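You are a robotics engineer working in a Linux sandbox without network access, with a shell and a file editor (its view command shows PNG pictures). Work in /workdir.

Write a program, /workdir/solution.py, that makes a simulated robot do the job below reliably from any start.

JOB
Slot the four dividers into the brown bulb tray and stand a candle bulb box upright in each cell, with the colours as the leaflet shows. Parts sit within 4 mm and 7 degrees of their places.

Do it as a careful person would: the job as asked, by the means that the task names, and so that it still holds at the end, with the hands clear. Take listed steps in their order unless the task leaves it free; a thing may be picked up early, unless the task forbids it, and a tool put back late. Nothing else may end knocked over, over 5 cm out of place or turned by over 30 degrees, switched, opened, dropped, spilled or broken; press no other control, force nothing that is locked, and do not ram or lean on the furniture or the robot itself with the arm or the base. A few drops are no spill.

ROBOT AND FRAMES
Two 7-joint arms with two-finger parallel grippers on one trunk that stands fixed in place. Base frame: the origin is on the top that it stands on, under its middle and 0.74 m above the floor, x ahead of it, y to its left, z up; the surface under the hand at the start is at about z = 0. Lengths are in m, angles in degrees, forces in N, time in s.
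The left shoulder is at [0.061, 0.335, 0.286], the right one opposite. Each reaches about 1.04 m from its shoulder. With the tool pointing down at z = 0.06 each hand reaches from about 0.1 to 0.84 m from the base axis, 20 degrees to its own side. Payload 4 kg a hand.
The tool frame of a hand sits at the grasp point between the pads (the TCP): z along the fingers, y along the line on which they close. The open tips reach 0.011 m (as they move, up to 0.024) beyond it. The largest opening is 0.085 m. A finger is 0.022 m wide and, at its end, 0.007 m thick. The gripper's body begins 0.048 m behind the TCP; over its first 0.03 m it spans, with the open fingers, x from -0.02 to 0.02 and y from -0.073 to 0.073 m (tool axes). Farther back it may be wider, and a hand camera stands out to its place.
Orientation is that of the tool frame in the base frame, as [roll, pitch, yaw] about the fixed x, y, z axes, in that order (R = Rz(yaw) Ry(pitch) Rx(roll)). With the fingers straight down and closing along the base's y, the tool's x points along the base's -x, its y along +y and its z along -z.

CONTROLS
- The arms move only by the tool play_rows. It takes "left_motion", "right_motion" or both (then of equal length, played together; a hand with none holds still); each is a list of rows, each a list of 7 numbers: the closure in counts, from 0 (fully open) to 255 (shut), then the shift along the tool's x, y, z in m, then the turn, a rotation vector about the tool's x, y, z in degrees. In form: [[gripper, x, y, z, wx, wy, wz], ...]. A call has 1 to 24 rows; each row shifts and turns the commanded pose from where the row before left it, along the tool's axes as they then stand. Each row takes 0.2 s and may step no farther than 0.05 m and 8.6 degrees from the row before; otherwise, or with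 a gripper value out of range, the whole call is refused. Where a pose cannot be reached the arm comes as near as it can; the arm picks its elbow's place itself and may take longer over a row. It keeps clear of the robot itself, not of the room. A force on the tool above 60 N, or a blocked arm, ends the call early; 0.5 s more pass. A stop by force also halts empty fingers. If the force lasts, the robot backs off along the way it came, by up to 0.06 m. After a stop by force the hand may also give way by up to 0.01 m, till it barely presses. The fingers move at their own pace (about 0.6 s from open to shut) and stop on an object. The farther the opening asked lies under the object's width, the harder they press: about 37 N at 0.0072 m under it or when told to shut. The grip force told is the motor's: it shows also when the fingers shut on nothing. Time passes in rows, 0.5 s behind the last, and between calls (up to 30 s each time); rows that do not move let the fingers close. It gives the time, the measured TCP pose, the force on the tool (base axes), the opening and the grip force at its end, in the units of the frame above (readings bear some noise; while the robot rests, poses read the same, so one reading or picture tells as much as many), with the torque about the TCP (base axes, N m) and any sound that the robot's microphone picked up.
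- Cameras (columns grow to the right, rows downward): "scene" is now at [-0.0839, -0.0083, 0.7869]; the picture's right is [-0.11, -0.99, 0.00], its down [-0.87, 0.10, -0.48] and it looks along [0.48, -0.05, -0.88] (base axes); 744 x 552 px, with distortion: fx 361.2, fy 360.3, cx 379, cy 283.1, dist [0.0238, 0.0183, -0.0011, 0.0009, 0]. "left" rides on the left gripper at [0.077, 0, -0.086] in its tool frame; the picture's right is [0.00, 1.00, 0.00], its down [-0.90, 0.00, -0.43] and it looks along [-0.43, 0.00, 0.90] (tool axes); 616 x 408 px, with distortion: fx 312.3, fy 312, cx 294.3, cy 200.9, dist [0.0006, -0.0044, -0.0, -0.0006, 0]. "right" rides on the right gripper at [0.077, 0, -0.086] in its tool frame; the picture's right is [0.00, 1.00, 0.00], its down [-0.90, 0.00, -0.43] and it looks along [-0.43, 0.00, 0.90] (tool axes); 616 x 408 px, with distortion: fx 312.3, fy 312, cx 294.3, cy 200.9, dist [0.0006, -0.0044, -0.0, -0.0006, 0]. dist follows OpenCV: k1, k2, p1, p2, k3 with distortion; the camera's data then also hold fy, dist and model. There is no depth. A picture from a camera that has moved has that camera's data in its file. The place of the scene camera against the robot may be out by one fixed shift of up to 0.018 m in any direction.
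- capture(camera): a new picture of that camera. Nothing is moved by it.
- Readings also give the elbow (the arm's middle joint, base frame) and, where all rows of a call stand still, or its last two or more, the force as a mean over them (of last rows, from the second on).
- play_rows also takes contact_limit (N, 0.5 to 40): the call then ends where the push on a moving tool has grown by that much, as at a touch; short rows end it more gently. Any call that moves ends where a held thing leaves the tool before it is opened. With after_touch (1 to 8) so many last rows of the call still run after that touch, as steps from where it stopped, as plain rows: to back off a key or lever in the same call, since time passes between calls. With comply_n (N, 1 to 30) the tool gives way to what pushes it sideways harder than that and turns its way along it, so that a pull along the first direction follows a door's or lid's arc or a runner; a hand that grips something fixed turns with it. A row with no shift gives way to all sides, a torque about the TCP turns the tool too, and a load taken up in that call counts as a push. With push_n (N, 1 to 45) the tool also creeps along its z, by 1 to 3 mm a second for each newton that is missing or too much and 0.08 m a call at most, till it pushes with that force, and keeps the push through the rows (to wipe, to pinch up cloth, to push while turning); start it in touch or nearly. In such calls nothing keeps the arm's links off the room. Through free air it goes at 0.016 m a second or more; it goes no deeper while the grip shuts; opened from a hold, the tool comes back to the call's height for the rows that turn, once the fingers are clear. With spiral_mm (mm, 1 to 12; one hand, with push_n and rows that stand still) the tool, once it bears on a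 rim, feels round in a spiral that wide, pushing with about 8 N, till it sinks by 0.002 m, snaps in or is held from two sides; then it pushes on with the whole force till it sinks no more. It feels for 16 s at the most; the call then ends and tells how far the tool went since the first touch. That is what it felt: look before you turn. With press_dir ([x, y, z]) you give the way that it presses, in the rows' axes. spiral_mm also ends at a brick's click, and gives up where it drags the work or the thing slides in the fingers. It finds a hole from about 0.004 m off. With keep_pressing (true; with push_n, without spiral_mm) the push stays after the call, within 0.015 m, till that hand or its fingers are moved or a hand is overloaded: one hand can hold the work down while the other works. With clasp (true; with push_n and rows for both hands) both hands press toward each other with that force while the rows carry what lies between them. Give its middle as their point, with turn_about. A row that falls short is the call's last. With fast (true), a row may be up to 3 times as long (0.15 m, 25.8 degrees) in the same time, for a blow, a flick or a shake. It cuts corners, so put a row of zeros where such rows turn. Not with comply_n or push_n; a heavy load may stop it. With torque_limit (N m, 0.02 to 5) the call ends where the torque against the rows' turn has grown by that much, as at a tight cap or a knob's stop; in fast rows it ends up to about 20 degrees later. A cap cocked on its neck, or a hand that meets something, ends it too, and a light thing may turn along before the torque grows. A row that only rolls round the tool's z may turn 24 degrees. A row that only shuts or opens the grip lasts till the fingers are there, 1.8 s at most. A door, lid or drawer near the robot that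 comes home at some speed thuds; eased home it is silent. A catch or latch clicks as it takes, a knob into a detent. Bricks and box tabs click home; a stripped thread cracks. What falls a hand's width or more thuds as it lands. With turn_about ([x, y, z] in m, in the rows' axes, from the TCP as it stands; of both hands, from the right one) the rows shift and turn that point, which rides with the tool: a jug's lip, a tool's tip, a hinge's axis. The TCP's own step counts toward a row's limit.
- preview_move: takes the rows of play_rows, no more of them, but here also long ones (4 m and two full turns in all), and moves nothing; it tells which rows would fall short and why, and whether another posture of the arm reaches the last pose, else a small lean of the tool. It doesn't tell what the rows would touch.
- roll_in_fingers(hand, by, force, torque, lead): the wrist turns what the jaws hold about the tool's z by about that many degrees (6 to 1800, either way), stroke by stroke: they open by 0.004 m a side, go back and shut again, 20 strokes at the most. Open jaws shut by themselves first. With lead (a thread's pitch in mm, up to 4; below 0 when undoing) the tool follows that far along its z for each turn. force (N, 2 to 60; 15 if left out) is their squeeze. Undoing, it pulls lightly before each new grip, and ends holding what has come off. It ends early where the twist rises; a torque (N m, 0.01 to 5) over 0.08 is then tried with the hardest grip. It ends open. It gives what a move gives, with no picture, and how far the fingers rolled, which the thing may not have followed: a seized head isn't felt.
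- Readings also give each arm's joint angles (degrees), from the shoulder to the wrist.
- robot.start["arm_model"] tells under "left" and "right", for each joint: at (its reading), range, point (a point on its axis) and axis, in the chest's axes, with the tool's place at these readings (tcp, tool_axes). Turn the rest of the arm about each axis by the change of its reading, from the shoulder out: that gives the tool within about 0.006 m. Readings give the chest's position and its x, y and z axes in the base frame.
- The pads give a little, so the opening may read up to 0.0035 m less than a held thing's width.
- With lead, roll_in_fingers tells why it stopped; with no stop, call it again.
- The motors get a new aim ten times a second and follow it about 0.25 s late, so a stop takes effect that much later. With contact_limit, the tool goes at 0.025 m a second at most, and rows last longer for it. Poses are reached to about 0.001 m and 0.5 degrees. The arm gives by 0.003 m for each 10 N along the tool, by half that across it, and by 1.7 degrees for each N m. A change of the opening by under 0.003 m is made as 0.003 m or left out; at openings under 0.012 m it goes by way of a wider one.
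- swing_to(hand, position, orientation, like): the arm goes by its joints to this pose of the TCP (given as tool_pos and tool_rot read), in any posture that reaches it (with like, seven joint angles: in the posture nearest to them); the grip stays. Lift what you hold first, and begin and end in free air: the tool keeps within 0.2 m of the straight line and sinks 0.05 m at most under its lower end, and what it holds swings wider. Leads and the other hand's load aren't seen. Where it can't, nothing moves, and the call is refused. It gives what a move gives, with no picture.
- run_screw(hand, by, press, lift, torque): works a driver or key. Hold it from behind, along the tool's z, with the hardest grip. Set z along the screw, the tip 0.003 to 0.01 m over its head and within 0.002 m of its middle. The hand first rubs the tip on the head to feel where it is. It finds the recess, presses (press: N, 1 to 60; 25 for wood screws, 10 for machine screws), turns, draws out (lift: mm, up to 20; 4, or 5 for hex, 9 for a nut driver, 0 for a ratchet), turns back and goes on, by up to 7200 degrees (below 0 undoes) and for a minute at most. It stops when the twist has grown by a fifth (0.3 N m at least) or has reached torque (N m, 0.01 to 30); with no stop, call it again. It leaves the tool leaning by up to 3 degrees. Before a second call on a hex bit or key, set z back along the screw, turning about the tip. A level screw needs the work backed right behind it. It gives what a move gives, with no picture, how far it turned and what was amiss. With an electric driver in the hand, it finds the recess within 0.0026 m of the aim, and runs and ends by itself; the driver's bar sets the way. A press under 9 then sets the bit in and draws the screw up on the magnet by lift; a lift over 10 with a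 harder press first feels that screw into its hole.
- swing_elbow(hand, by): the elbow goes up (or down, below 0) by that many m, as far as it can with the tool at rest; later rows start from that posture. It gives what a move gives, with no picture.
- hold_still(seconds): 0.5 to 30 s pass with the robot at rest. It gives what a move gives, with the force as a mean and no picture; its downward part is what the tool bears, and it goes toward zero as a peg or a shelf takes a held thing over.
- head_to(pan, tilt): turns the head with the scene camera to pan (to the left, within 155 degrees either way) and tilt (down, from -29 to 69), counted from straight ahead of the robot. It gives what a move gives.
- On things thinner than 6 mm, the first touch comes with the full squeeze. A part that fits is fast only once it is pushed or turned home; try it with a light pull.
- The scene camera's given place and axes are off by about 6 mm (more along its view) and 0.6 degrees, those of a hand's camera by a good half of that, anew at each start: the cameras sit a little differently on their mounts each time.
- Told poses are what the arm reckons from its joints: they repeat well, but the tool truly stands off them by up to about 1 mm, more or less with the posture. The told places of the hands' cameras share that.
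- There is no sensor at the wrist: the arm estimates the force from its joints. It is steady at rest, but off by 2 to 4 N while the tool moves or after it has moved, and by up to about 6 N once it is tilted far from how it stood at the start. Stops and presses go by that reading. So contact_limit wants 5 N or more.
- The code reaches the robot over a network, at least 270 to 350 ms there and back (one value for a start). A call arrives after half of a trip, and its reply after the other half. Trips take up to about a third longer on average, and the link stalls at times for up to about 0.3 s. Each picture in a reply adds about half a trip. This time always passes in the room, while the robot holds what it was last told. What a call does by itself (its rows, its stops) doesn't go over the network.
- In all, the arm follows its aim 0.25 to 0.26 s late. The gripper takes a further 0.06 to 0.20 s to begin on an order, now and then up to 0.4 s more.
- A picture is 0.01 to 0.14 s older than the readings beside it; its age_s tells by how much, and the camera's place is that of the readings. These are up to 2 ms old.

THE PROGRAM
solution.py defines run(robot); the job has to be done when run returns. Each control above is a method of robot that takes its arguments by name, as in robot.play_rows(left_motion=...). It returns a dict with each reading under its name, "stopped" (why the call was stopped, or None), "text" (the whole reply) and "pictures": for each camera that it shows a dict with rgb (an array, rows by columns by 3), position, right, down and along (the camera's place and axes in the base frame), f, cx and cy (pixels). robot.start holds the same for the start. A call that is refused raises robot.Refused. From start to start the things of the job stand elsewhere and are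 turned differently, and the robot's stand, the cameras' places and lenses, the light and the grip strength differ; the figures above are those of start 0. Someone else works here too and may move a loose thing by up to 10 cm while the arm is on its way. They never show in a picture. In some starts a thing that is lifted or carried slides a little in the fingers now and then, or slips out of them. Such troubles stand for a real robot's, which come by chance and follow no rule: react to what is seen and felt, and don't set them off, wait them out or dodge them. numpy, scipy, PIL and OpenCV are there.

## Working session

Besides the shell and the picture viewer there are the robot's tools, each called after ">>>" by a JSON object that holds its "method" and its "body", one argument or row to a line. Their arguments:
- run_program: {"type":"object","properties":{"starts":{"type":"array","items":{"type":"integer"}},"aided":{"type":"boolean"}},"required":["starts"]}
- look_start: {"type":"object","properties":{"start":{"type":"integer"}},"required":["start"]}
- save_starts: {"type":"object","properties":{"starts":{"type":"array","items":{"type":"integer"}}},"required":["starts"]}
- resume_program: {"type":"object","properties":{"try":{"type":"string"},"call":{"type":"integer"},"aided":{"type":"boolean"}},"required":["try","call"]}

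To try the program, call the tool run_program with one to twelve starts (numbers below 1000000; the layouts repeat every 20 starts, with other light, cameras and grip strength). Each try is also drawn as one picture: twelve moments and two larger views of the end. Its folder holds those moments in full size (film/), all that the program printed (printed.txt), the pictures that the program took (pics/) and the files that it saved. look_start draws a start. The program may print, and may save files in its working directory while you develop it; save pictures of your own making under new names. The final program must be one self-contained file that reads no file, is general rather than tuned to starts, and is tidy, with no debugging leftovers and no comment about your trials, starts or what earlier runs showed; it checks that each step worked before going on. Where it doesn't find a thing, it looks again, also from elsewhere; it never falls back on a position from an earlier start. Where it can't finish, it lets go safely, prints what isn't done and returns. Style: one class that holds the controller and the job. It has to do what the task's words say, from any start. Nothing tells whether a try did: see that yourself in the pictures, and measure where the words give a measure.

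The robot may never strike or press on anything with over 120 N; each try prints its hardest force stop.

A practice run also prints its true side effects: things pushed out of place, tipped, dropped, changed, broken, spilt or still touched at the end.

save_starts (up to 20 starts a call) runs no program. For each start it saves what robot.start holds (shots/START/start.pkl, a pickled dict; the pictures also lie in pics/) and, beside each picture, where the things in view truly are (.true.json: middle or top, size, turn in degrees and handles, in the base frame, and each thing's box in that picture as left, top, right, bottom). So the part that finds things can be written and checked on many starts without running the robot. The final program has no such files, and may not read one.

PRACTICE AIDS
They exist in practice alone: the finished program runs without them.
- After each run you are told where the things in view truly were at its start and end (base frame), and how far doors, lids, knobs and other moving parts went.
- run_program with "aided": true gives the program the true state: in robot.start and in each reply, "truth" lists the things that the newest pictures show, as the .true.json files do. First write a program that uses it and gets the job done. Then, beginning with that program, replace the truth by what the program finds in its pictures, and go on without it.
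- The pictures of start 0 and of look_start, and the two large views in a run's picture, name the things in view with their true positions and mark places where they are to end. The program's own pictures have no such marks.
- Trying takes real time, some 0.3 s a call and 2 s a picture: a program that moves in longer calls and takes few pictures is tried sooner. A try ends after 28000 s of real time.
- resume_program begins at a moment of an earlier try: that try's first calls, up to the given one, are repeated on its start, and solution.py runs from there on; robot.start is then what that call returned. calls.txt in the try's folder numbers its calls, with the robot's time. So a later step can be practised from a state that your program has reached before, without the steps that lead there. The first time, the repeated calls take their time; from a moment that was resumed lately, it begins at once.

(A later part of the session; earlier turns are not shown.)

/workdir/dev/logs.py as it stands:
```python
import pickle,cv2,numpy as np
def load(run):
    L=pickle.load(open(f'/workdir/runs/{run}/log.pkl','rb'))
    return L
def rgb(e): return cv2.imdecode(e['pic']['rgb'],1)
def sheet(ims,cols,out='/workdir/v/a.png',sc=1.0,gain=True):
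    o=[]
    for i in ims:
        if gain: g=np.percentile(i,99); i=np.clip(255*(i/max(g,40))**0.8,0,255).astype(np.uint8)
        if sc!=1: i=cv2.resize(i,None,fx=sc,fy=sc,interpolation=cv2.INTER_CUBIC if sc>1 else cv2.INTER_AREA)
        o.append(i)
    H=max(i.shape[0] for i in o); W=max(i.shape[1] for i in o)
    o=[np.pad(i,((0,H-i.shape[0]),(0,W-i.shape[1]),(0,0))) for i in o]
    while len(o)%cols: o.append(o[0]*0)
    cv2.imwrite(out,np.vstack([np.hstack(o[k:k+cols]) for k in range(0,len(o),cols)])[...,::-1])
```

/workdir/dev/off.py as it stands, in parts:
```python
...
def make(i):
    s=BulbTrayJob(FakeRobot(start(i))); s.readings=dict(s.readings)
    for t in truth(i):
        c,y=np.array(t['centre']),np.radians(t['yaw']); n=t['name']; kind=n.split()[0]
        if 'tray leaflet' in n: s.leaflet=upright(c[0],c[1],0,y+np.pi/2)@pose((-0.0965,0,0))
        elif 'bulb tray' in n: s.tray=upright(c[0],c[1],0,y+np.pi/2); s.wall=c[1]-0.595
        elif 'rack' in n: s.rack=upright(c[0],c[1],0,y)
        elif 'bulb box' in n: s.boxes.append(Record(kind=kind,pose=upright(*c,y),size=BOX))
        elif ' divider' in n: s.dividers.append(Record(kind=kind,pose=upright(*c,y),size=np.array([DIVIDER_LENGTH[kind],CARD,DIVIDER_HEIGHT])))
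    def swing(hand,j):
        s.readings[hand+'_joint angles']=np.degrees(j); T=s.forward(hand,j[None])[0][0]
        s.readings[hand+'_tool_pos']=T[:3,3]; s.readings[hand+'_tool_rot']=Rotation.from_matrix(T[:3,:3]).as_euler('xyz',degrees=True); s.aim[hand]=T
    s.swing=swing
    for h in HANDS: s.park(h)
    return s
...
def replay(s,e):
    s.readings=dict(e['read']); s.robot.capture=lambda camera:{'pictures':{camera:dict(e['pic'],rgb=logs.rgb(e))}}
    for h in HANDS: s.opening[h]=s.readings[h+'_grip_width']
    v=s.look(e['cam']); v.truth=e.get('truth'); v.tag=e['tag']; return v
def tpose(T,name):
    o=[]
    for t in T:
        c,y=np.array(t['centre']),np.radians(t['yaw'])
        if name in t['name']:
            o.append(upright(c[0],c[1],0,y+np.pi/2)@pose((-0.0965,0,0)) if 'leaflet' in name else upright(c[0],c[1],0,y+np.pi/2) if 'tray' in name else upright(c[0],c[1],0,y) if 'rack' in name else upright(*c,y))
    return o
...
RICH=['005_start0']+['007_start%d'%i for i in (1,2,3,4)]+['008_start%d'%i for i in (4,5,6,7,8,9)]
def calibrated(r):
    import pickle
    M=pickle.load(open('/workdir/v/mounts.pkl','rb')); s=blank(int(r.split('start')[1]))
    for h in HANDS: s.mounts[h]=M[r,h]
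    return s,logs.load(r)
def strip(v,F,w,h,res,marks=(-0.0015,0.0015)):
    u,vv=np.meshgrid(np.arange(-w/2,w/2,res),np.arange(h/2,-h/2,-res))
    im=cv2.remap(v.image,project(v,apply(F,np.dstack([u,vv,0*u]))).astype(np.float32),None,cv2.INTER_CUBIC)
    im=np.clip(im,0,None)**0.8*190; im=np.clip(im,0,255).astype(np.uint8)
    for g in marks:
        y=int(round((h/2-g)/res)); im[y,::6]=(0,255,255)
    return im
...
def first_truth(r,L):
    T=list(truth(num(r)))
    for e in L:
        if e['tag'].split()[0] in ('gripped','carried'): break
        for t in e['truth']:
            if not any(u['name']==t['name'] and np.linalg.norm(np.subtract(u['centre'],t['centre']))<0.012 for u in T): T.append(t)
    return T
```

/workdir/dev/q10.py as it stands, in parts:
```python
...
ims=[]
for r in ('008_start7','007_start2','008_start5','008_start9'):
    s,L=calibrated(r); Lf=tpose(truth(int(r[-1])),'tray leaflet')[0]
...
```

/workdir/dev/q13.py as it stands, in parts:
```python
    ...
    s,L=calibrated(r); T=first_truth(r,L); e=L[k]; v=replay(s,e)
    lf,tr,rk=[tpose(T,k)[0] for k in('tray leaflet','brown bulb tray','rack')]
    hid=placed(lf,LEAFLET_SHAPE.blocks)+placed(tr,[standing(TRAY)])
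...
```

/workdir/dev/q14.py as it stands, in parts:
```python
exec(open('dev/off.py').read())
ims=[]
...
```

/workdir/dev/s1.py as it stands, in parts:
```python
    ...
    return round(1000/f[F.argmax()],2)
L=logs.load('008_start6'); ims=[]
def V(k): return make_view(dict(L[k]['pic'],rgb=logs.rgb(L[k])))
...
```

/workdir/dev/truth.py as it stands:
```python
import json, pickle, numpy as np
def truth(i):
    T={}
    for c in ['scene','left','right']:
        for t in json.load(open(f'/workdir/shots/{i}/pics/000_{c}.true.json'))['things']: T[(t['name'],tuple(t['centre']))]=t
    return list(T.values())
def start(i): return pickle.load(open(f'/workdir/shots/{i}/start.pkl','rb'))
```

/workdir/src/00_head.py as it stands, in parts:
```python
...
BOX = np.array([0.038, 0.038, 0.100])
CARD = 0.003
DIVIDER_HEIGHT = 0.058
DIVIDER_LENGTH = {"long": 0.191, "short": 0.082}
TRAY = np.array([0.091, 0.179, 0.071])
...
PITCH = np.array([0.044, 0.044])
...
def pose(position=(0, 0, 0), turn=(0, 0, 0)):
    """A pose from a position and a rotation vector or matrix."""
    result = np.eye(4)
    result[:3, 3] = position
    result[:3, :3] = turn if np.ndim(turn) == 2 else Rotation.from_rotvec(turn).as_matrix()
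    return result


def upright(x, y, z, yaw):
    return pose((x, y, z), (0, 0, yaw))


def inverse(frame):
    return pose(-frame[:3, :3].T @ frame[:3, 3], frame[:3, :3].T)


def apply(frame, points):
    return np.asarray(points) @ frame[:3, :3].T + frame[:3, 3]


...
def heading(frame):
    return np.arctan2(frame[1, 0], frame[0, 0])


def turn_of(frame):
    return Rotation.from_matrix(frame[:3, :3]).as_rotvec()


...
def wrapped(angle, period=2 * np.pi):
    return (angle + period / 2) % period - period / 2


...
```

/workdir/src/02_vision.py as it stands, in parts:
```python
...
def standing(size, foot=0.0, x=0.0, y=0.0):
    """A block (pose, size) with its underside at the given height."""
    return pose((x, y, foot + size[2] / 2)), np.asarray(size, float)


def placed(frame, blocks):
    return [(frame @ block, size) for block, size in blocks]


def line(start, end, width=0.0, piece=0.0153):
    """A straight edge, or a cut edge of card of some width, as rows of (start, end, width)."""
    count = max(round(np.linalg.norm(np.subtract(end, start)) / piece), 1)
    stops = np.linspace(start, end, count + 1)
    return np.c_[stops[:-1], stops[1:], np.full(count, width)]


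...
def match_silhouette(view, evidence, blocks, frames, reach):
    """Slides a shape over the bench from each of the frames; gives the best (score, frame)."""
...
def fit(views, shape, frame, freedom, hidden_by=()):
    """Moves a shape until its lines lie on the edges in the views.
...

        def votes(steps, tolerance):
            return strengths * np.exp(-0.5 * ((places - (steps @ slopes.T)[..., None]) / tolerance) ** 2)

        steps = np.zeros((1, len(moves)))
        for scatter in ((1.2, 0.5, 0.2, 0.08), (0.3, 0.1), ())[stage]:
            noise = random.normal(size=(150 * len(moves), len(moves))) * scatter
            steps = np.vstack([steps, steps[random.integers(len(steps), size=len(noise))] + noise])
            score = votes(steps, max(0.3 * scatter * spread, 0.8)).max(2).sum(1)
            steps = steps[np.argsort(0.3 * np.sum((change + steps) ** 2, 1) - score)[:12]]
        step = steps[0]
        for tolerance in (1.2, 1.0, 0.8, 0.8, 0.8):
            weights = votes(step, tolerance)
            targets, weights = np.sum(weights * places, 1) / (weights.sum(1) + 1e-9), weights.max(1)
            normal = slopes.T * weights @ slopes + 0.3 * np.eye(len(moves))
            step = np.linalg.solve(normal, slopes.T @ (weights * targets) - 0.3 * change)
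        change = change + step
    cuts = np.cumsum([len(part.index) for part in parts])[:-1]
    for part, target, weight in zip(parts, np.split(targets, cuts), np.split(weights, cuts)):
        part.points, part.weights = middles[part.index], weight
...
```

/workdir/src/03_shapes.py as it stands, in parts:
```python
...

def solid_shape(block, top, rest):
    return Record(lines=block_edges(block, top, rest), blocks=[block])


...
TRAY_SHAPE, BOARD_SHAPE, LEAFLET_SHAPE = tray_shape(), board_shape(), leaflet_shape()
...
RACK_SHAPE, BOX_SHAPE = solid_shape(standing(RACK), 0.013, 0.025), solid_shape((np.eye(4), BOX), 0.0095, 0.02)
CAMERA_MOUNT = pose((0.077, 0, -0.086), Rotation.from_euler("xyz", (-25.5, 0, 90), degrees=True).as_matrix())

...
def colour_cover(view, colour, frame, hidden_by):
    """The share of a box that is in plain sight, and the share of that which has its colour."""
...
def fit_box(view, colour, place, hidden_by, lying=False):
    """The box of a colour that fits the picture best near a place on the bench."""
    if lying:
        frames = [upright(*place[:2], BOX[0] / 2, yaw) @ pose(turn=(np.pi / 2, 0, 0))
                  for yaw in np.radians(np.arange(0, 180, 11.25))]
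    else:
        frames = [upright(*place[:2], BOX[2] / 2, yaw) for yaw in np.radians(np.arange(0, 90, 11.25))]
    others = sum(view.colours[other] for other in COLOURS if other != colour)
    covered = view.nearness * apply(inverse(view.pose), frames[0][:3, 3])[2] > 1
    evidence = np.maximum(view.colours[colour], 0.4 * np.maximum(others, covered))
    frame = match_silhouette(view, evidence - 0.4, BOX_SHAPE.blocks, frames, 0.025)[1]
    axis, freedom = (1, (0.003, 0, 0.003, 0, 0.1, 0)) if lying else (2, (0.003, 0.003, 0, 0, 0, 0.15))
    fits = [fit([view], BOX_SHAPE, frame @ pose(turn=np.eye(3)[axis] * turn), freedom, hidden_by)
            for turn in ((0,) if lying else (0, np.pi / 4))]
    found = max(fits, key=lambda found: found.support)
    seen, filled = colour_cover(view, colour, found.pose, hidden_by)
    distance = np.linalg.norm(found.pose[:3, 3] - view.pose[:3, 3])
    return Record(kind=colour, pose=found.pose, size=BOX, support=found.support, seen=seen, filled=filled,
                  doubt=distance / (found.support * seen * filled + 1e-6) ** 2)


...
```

```bash
cd /workdir && python3 - <<'E'
s=open('src/02_vision.py').read()
s=s.replace('''        def votes(steps, tolerance):
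            return strengths * np.exp(-0.5 * ((places - (steps @ slopes.T)[..., None]) / tolerance) ** 2)
''','''        depths = np.concatenate([np.linalg.norm(apply(now, middles[part.index]) - part.view.pose[:3, 3], axis=1)
                                 for part in parts])
        play = 0.0004 * views[0].lens[0, 0] / depths[:, None]

        def votes(steps, tolerance):
            misses = places - (steps @ slopes.T)[..., None]
            return strengths * np.exp(-0.5 * misses ** 2 / (tolerance ** 2 + play ** 2))
''')
s=s.replace("for tolerance in (1.2, 1.0, 0.8, 0.8, 0.8):","for tolerance in (1.1, 0.8, 0.6, 0.6, 0.6):").replace("max(0.3 * scatter * spread, 0.8)","max(0.3 * scatter * spread, 0.6)")
open('src/02_vision.py','w').write(s)
s=open('src/03_shapes.py').read()
s=s.replace('''    frame = match_silhouette(view, evidence - 0.4, BOX_SHAPE.blocks, frames, 0.025)[1]
    axis, freedom = (1, (0.003, 0, 0.003, 0, 0.1, 0)) if lying else (2, (0.003, 0.003, 0, 0, 0, 0.15))
    fits = [fit([view], BOX_SHAPE, frame @ pose(turn=np.eye(3)[axis] * turn), freedom, hidden_by)
            for turn in ((0,) if lying else (0, np.pi / 4))]
    found = max(fits, key=lambda found: found.support)
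''','''    outlines = [BOX_SHAPE.blocks] + [[standing((*BOX[:2], 0.001), BOX[2] / 2)]] * (not lying)
    starts = [match_silhouette(view, evidence - 0.4, blocks, frames, 0.025)[1] for blocks in outlines]
    freedom = (0.003, 0, 0.003, 0, 0.1, 0) if lying else (0.003, 0.003, 0, 0, 0, 0.2)
    found = max((fit([view], BOX_SHAPE, start, freedom, hidden_by) for start in starts),
                key=lambda found: found.support * colour_cover(view, colour, found.pose, hidden_by)[1])
''')
s=s.replace('''def solid_shape(''','''def divider_shape(kind):
    """The flutes along the top and the outline of both faces, above the chamfered foot."""
    size = np.array([DIVIDER_LENGTH[kind], CARD, DIVIDER_HEIGHT])
    x, y, z = size / 2
    low = z - (DIVIDER_EAR if kind == "long" else 0.04)
    top = line((-x, 0, z), (x, 0, z), CARD)
    ends = [line((end * x, side * y, low), (end * x, side * y, z), piece=0.01)
            for end in (-1, 1) for side in (-1, 1)]
    return Record(lines=np.vstack([top, *ends]), top=top, size=size, blocks=[(np.eye(4), size)])


def solid_shape(''')
s=s.replace("CAMERA_MOUNT = ","DIVIDER_SHAPES = {kind: divider_shape(kind) for kind in DIVIDER_LENGTH}\nCAMERA_MOUNT = ")
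open('src/03_shapes.py','w').write(s)
s=open('src/00_head.py').read()
s=s.replace("DIVIDER_LENGTH =","DIVIDER_EAR = 0.018\nDIVIDER_LENGTH =")
open('src/00_head.py','w').write(s)
E
cat > dev/q15.py <<'E'
exec(open('dev/off.py').read())
ims=[]
for r,ks in (('008_start7',(2,3,9)),('008_start6',(50,)),('007_start2',(7,)),('008_start9',(2,))):
    s,L=calibrated(r); T=first_truth(r,L)
    for k in ks:
        v=replay(s,L[k]); P=tpose(T,'long div')[0]
        if k==50:
            t=[t for t in L[k]['truth'] if t['tilt']>20][0]; print(t); ims.append(strip(v,upright(*t['centre'],np.radians(t['yaw'])),0.12,0.1,0.0002,marks=(-.029,0,.029)))
        else:
            im=strip(v,P@pose(turn=(np.pi/2,0,0)),0.24,0.1,0.0003,marks=(-.029,0,.029)); im[::6,[int(400+x/0.0003) for x in(-.0955,-.0855,.0855,.0955)]]=(255,0,255); ims.append(im)
logs.sheet(ims,2,gain=False)
for r in RICH[:6]:
    L=logs.load(r); print([(e['tag'],e['read']['left_grip_width']) for e in L if e['cam']=='left' and e['tag'] in('gripped','lifted','trouble')])
L=logs.load('008_start6'); print([(e['tag'],e['read']['left_grip_width'],e['read']['left_grasp_force']) for e in L[48:52]])
E
python3 dev/q15.py
```

```text
{'name': 'short divider', 'centre': [0.286, 0.165, 0.028], 'size': [0.082, 0.003, 0.058], 'yaw': -58.0, 'tilt': 90, 'foot_top_z': [0.026, 0.029]}
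[('gripped', 0.0027), ('lifted', 0.0027), ('gripped', 0.0027), ('lifted', 0.0027), ('trouble', 0.0201), ('gripped', 0.0027), ('lifted', 0.0027), ('trouble', 0.0201), ('trouble', 0.0201), ('trouble', 0.0201)]
[('gripped', 0.0029), ('lifted', 0.0029), ('gripped', 0.0029), ('lifted', 0.0029), ('gripped', 0.0029), ('lifted', 0.0029), ('gripped', 0.0029), ('lifted', 0.0029)]
[('gripped', 0.0027), ('lifted', 0.0027), ('gripped', 0.0027), ('lifted', 0.0027), ('gripped', 0.0027), ('lifted', 0.0027), ('gripped', 0.0027), ('lifted', 0.0027)]
[('gripped', 0.0028), ('lifted', 0.0028), ('gripped', 0.0028), ('lifted', 0.0028), ('gripped', 0.0028), ('lifted', 0.0028), ('gripped', 0.0028), ('lifted', 0.0028)]
[('gripped', 0.0027), ('lifted', 0.0027), ('trouble', 0.0201), ('trouble', 0.0201), ('trouble', 0.0201), ('trouble', 0.0201), ('trouble', 0.0201), ('trouble', 0.0201), ('trouble', 0.0201), ('trouble', 0.0201), ('trouble', 0.0201)]
[('gripped', 0.0027), ('lifted', 0.0027), ('gripped', 0.0027), ('lifted', 0.0027), ('gripped', 0.0027), ('lifted', 0.0027), ('gripped', 0.0027), ('lifted', 0.0027)]
[('near short', 0.0202, 0.1), ('gripped', 0.0029, 24.5), ('lifted', 0.0, 24.1), ('trouble', 0.0, 24.1)]
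```

View /workdir/v/a.png

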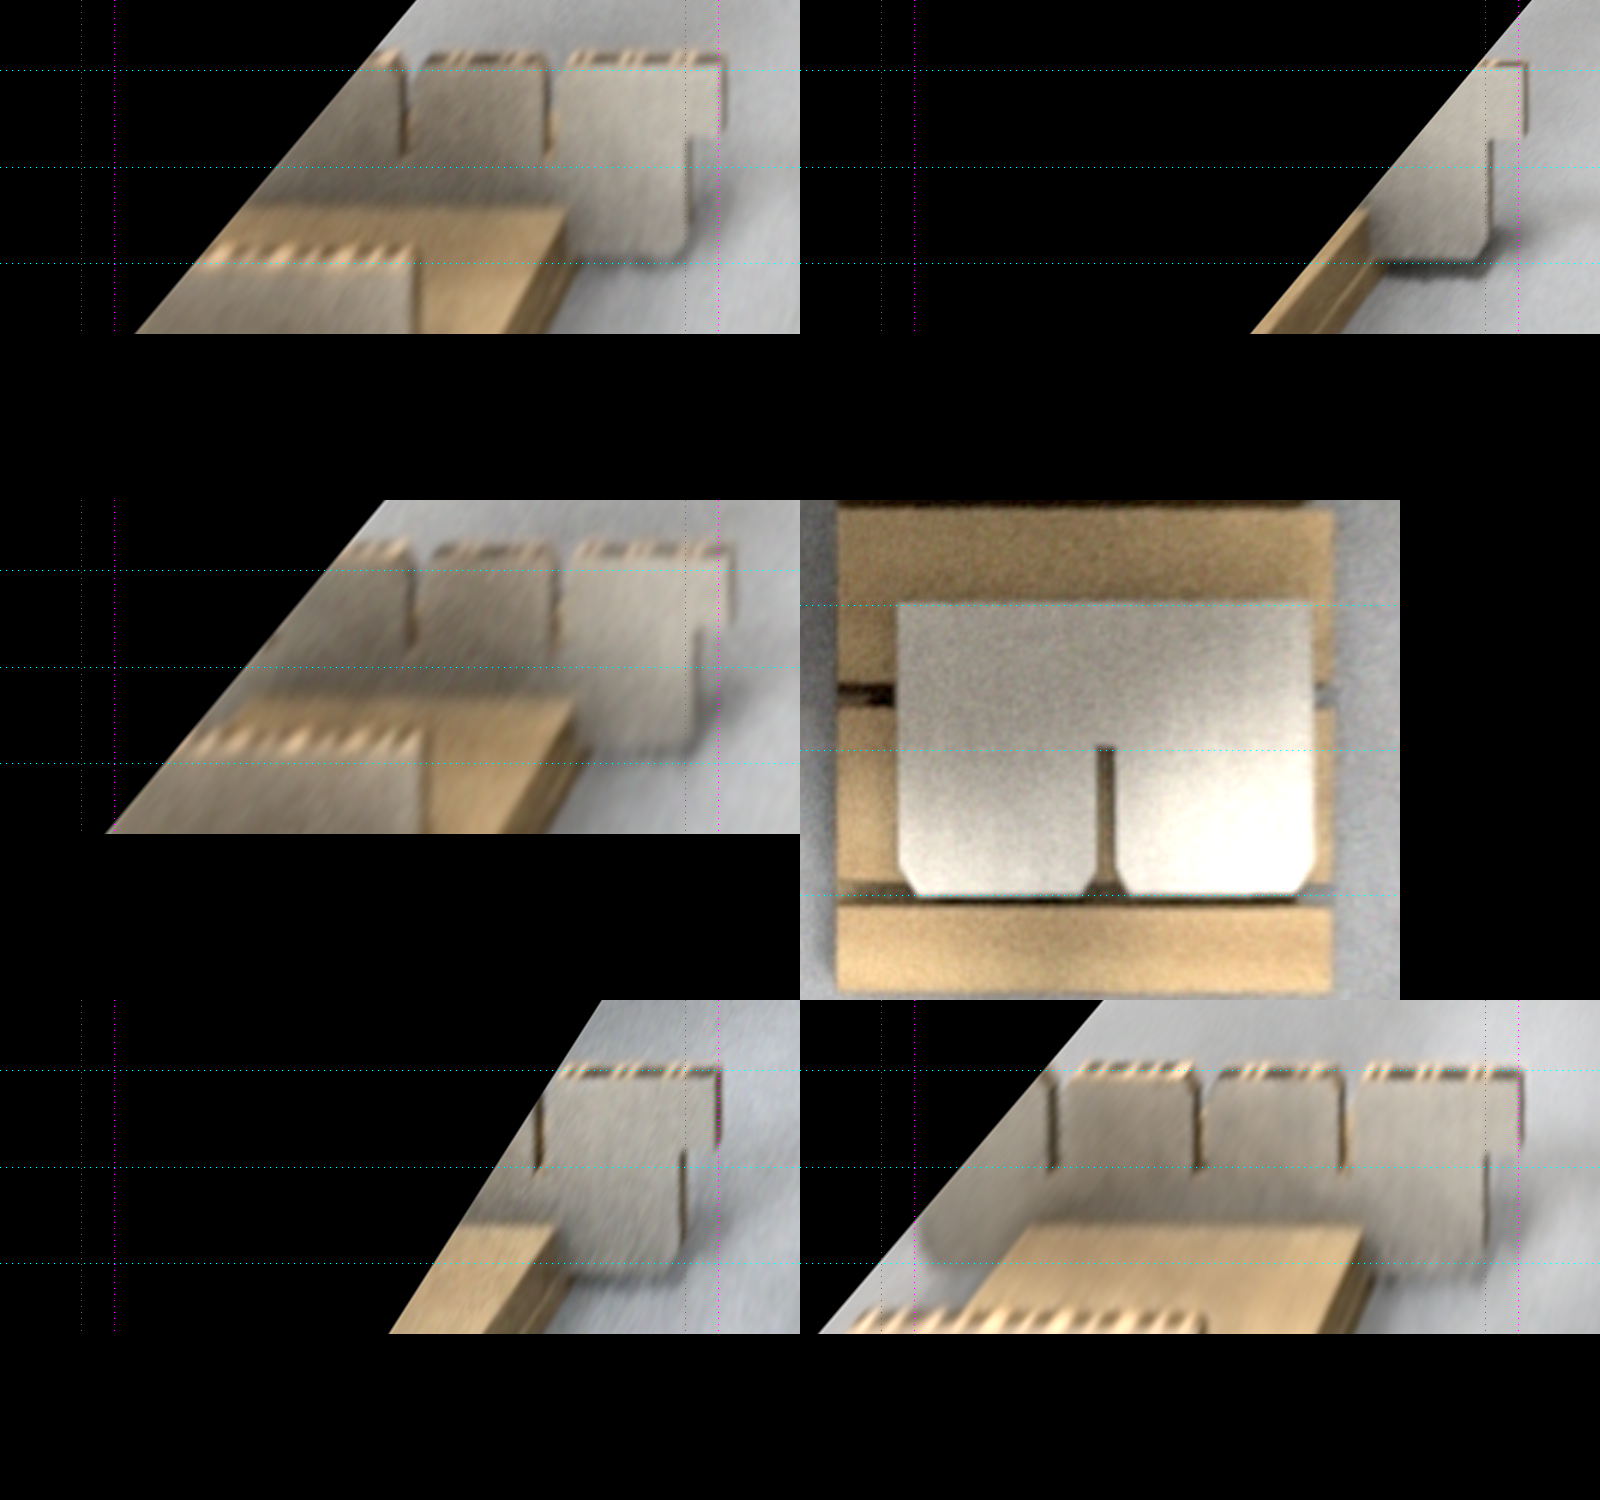

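```bash
cd /workdir && python3 - <<'E'
s=open('src/03_shapes.py').read()
a=s.index("def divider_shape"); b=s.index("def solid_shape")
s=s[:a]+'''def divider_shape(kind):
    """The flutes along the top and the outline of both faces; x runs along the divider."""
    size = np.array([DIVIDER_LENGTH[kind], CARD, DIVIDER_HEIGHT])
    x, y, z = size / 2
    if kind == "long":
        blocks = [(np.eye(4), size - [0.02, 0, 0]), standing((*size[:2], 0.023), z - 0.023)]
        half = [(x, z, x, z - 0.023), (x - 0.01, z - 0.023, x - 0.01, 0.006 - z)]
        half += [(slot, z - 0.006, slot, 0) for slot in (0.0018, PITCH[1] - 0.0018, PITCH[1] + 0.0018)]
    else:
        blocks = [(np.eye(4), size)]
        half = [(x, z, x, 0.006 - z), (0.0018, 0, 0.0018, 0.006 - z)]
    level = [(0.005, z, x, z), (0.005, -z, blocks[0][1][0] / 2 - 0.004, -z)]
    outline = [line((end * x0, side * y, z0), (end * x1, side * y, z1), piece=piece)
               for strokes, piece in ((half, 0.01), (level, 0.02)) for x0, z0, x1, z1 in strokes
               for end in (-1, 1) for side in (-1, 1)]
    top = line((-x, 0, z), (x, 0, z), CARD)
    return Record(lines=np.vstack([top, *outline]), blocks=blocks, size=size, top=Record(lines=top, blocks=[]))


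'''+s[b:]
open('src/03_shapes.py','w').write(s)
s=open('src/00_head.py').read()
s=s.replace("DIVIDER_EAR = 0.018\n","")
open('src/00_head.py','w').write(s)
E
cat > dev/q16.py <<'E'
exec(open('dev/off.py').read())
rng=np.random.default_rng(1)
def e6(a,b): d=inverse(b)@a; return np.r_[d[:3,3]*1000,np.degrees(turn_of(d))]
def rep(name,X):
    X=np.array(X); print(name,len(X)); print('  med',np.median(X,0)); print('  p90',np.percentile(np.abs(X),90,0)); print('  max',np.abs(X).max(0),'min support',X[:,-2].min().round(2))
R,C,HB,TB,TR,SD,SB,EM=[[] for _ in range(8)]
for r in RICH:
    s,L=calibrated(r); T=first_truth(r,L); rk=tpose(T,'rack')[0]; tr=tpose(T,'brown bulb tray')[0]; last=None; shown=[]
    for k,e in enumerate(L):
        tag=e['tag'].split(); h=e['cam']
        if tag[0] in('scene','left','cal','survey','trouble','entered','in','gripped','lifted') or h=='scene': continue
        v=replay(s,e); blocks=[(upright(*t['centre'],np.radians(t['yaw'])),np.array(t['size'])) for t in e['truth'] if ' divider' in t['name'] or 'bulb box' in t['name']]
        if h=='left' and tag[0] in('rack','hover'):
            st=match_silhouette(v,v.colours['brown'],RACK_SHAPE.blocks,[rk@upright(.01,.01,0,a) for a in(-.1,-.03,.05,.12)],0.03)[1]
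            f=fit([v],RACK_SHAPE,st,(.004,.004,0,0,0,.05)); R.append(np.r_[e6(f.pose,rk)[[0,1,5]],f.support,f.count]); last=v
        if h=='left' and tag[0]=='near':
            P=min(tpose(e['truth'],tag[1]+' div'),key=lambda P:abs(apply(inverse(v.carrier),P[:3,3])[1]))
            f=fit([last,v],DIVIDER_SHAPES[tag[1]],P@pose(rng.normal(size=3)*[.003,.001,.001]),(.004,.0015,.001,.01,.01,.015),placed(rk,RACK_SHAPE.blocks)); C.append(np.r_[e6(f.pose,P),f.support,f.count])
        if h=='right' and tag[0] in('carried','above'):
            P=min(tpose(e['truth'],'bulb box'),key=lambda P:np.linalg.norm(P[:3,3]-v.carrier[:3,3])); P0=P.copy()
            if np.linalg.norm(P[:3,3]-v.carrier[:3,3])<0.06 and abs(v.carrier[2,2])>.99:
                a=heading(v.carrier@pose(turn=(0,np.pi,0))); P=upright(*P[:3,3],a+wrapped(heading(P)-a,np.pi/2))
                f=fit([v],BOX_SHAPE,P@pose(rng.normal(size=3)*[.001,.0003,.003]),(.002,.0007,.004,.008,.03,.008)); HB.append(np.r_[e6(f.pose,P),f.support,f.count])
                if np.abs(HB[-1][:3]).max()>2: print(r,k,HB[-1])
        if tag[0] in('above','carried') and np.linalg.norm(v.carrier[:2,3]-tr[:2,3])<0.1:
            t=tpose(e['truth'],'brown bulb tray')[0]
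            f=fit([v],BOARD_SHAPE,tr@upright(.001,.001,0,0),(.0015,.0015,0,0,0,.008),blocks); TB.append(np.r_[e6(f.pose,tr)[[0,1,5]],f.support,f.count])
            g=fit([v],TRAY_SHAPE,f.pose,(.0007,.0007,0,0,0,.005),blocks); TR.append(np.r_[e6(g.pose,f.pose)[[0,1,5]]-e6(t,tr)[[0,1,5]],g.support,g.count])
        if tag[0]=='after' and h=='left': shown=[v]
        if tag[0]=='dividers':
            for t in e['truth']:
                if ' divider' in t['name'] and abs(t['centre'][0]-tr[0,3])<0.005:
                    P=upright(*t['centre'],np.radians(t['yaw'])); f=fit(shown+[v],DIVIDER_SHAPES[t['name'].split()[0]].top,P,(0,.001,.003,0,.03,.03)); SD.append(np.r_[e6(f.pose,P),f.support,f.count])
        if tag[0]=='after' and h=='right':
            P=min(tpose(e['truth'],'bulb box'),key=lambda P:np.linalg.norm(P[:2,3]-v.carrier[:2,3]))
            if P[2,3]>0.06:
                f=fit([v],BOX_SHAPE,P@pose((.001,.001,.003)),(.0015,.0015,.006,0,0,.02),[b for b in blocks if np.linalg.norm(b[0][:3,3]-P[:3,3])>.01]+placed(tr,[standing(TRAY)])); SB.append(np.r_[e6(f.pose,P),f.support,f.count])
for n,X in zip('rack card heldbox board rim seated-div seated-box'.split(),(R,C,HB,TB,TR,SD,SB)): rep(n,X)
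E
python3 dev/q16.py
```

```text
005_start0 87 [ 2.13 -0.03 -1.73  0.73  0.46  0.2   0.72 28.  ]
007_start1 58 [-0.5  -0.1   4.31 -0.18  1.72  0.    0.54 28.  ]
007_start1 60 [ 2.36 -0.05  3.54  0.    1.63 -0.35  0.53 28.  ]
007_start1 62 [ 1.08  0.31  2.62  0.01  1.78 -0.1   0.46 28.  ]
007_start1 64 [-2.03  0.24 -1.86 -0.01 -0.63 -0.3   0.48 28.  ]
007_start1 66 [ 0.03  0.06 -2.15  0.58  1.81 -0.7   0.45 28.  ]
007_start1 68 [-3.15  0.38 -3.63  0.54  1.72 -0.87  0.47 28.  ]
007_start1 70 [-1.1   0.13 -7.82 -0.42 -2.19  0.25  0.29 27.  ]
007_start1 72 [ 1.29 -1.06  3.32  0.72  1.13 -0.14  0.3  22.  ]
007_start1 74 [-0.22 -1.14 -5.77  0.53 -1.19 -0.06  0.3  20.  ]
007_start2 54 [ 1.61 -0.08 -2.14 -0.43  1.16  0.05  0.65 28.  ]
007_start2 62 [ 2.21 -0.31 -1.79 -0.27 -0.77 -0.03  0.69 28.  ]
007_start2 63 [ 2.51  0.   -2.2  -0.23 -1.15  0.14  0.65 28.  ]
007_start2 71 [ 2.27  0.34 -1.82  0.01 -0.89 -0.26  0.66 28.  ]
007_start2 79 [ 2.55  0.07 -2.29 -0.05 -0.76 -0.07  0.65 28.  ]
007_start2 121 [ 2.04 -0.17 -1.86 -0.   -0.27 -0.01  0.67 28.  ]
007_start2 123 [ 0.56 -0.07 -2.3  -0.17 -1.35 -0.14  0.76 28.  ]
007_start2 141 [ 1.52 -0.29 -2.21 -0.2   0.12  0.24  0.8  28.  ]
007_start2 142 [ 1.93  0.24 -2.79  0.05 -0.39  0.14  0.74 28.  ]
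007_start3 55 [ 1.76  0.02 -2.01  0.01  0.15 -0.27  0.71 28.  ]
007_start3 62 [ 2.94  0.79 -1.84 -0.24 -0.6  -0.05  0.7  28.  ]
007_start3 63 [ 3.06  0.05 -1.72 -0.3  -0.85 -0.03  0.67 28.  ]
007_start3 70 [ 2.9   0.87 -1.85 -0.04 -0.85 -0.05  0.71 28.  ]
007_start3 71 [ 2.53  0.33 -2.03  0.2  -1.03  0.02  0.69 28.  ]
007_start3 92 [ 0.49  0.17 -2.16 -0.17  0.61 -0.05  0.78 28.  ]
007_start3 100 [ 0.89 -0.28 -2.2   0.1   0.56 -0.13  0.79 28.  ]
007_start3 117 [ 2.25 -0.2  -2.61 -0.29 -0.32  0.03  0.76 28.  ]
007_start3 118 [ 1.64 -0.07 -2.02 -0.28 -0.55  0.08  0.67 28.  ]
007_start3 126 [ 1.96  0.04 -2.41 -0.19 -0.31  0.04  0.74 28.  ]
007_start4 58 [ 1.9  -0.23 -2.02 -0.29 -0.47  0.2   0.67 28.  ]
007_start4 80 [ 1.95  0.71 -2.04 -0.05  1.62  0.22  0.75 28.  ]
007_start4 96 [ 1.24  0.05 -2.07  0.04 -0.29  0.16  0.73 28.  ]
007_start4 109 [ 1.88 -0.34 -2.1  -0.25 -2.7  -0.1   0.76 28.  ]
008_start4 71 [ 1.39 -1.19 -2.12 -0.23  1.04  0.07  0.68 28.  ]
008_start4 89 [ 1.45  0.15 -2.12  0.27  0.75  0.2   0.72 28.  ]
008_start4 135 [ 1.24  0.33 -2.04 -0.15 -0.62 -0.04  0.77 26.  ]
008_start5 89 [ 2.54 -0.12 -1.65 -0.1  -0.88 -0.04  0.67 28.  ]
008_start6 60 [ 2.05 -0.15 -1.83 -0.7  -0.22 -0.41  0.64 28.  ]
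008_start6 69 [ 2.8  -0.03 -1.75 -0.37 -0.78 -0.35  0.66 28.  ]
008_start6 78 [ 2.75  0.63 -2.   -0.16 -1.   -0.44  0.71 28.  ]
008_start6 87 [ 2.39 -0.14 -1.46 -0.32 -0.91 -0.33  0.7  28.  ]
008_start7 61 [ 3.55 -0.08 -1.7  -0.44 -0.79 -0.13  0.62 28.  ]
008_start7 70 [ 2.63 -0.16 -1.88 -0.58 -0.44 -0.49  0.65 28.  ]
008_start7 79 [ 3.4  -0.21 -1.8  -0.26 -0.33 -0.41  0.67 28.  ]
008_start7 88 [ 3.11 -0.16 -1.87 -0.36 -0.74 -0.45  0.67 28.  ]
008_start9 71 [ 2.04 -0.04 -1.79  0.26  0.52  0.11  0.78 28.  ]
008_start9 80 [ 2.    0.4  -1.76  0.29  0.61  0.19  0.76 28.  ]
rack 53
  med [-0.12 -0.11 -0.19  0.68 48.  ]
  p90 [ 0.77  0.7   0.37  0.74 48.  ]
  max [ 1.14  1.66  0.46  0.78 48.  ] min support 0.54
card 40
  med [ 1.46  0.05  0.01 -0.37 -0.01 -0.22  0.66 43.  ]
  p90 [  6.69   0.66   1.52   0.87   0.08   0.43   0.76 112.5 ]
  max [ 12.73   0.88   2.15   1.08   0.15   0.58   0.77 128.  ] min support 0.54
heldbox 120
  med [ 1.38 -0.   -1.71 -0.1  -0.27 -0.02  0.71 28.  ]
  p90 [ 2.53  0.82  2.22  0.59  1.63  0.37  0.78 28.  ]
  max [ 3.55  1.19  7.82  1.32  3.11  0.87  0.8  28.  ] min support 0.29
board 241
  med [ 0.19  0.07 -0.07  0.77 34.  ]
  p90 [ 0.91  1.06  0.44  0.8  45.  ]
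  max [ 4.55  2.21  0.62  0.84 56.  ] min support 0.0
rim 241
  med [-0.08 -0.06 -0.01  0.73 16.  ]
  p90 [ 0.55  0.89  0.24  0.86 27.  ]
  max [ 3.    2.15  0.84  0.93 30.  ] min support 0.07
seated-div 23
  med [ 0.    0.47  0.2   0.   -0.02 -0.18  0.93 10.  ]
  p90 [ 0.    0.87  1.52  0.    0.32  0.59  0.94 24.  ]
  max [ 0.    0.98  4.97  0.    0.42  0.72  0.95 24.  ] min support 0.75
seated-box 60
  med [ 0.21  0.02 -0.11  0.    0.    0.07  0.86 18.  ]
  p90 [ 0.9   1.11  0.89  0.    0.    0.58  0.89 20.  ]
  max [ 1.38  1.74  1.63  0.    0.    0.76  0.9  21.  ] min support 0.32
```

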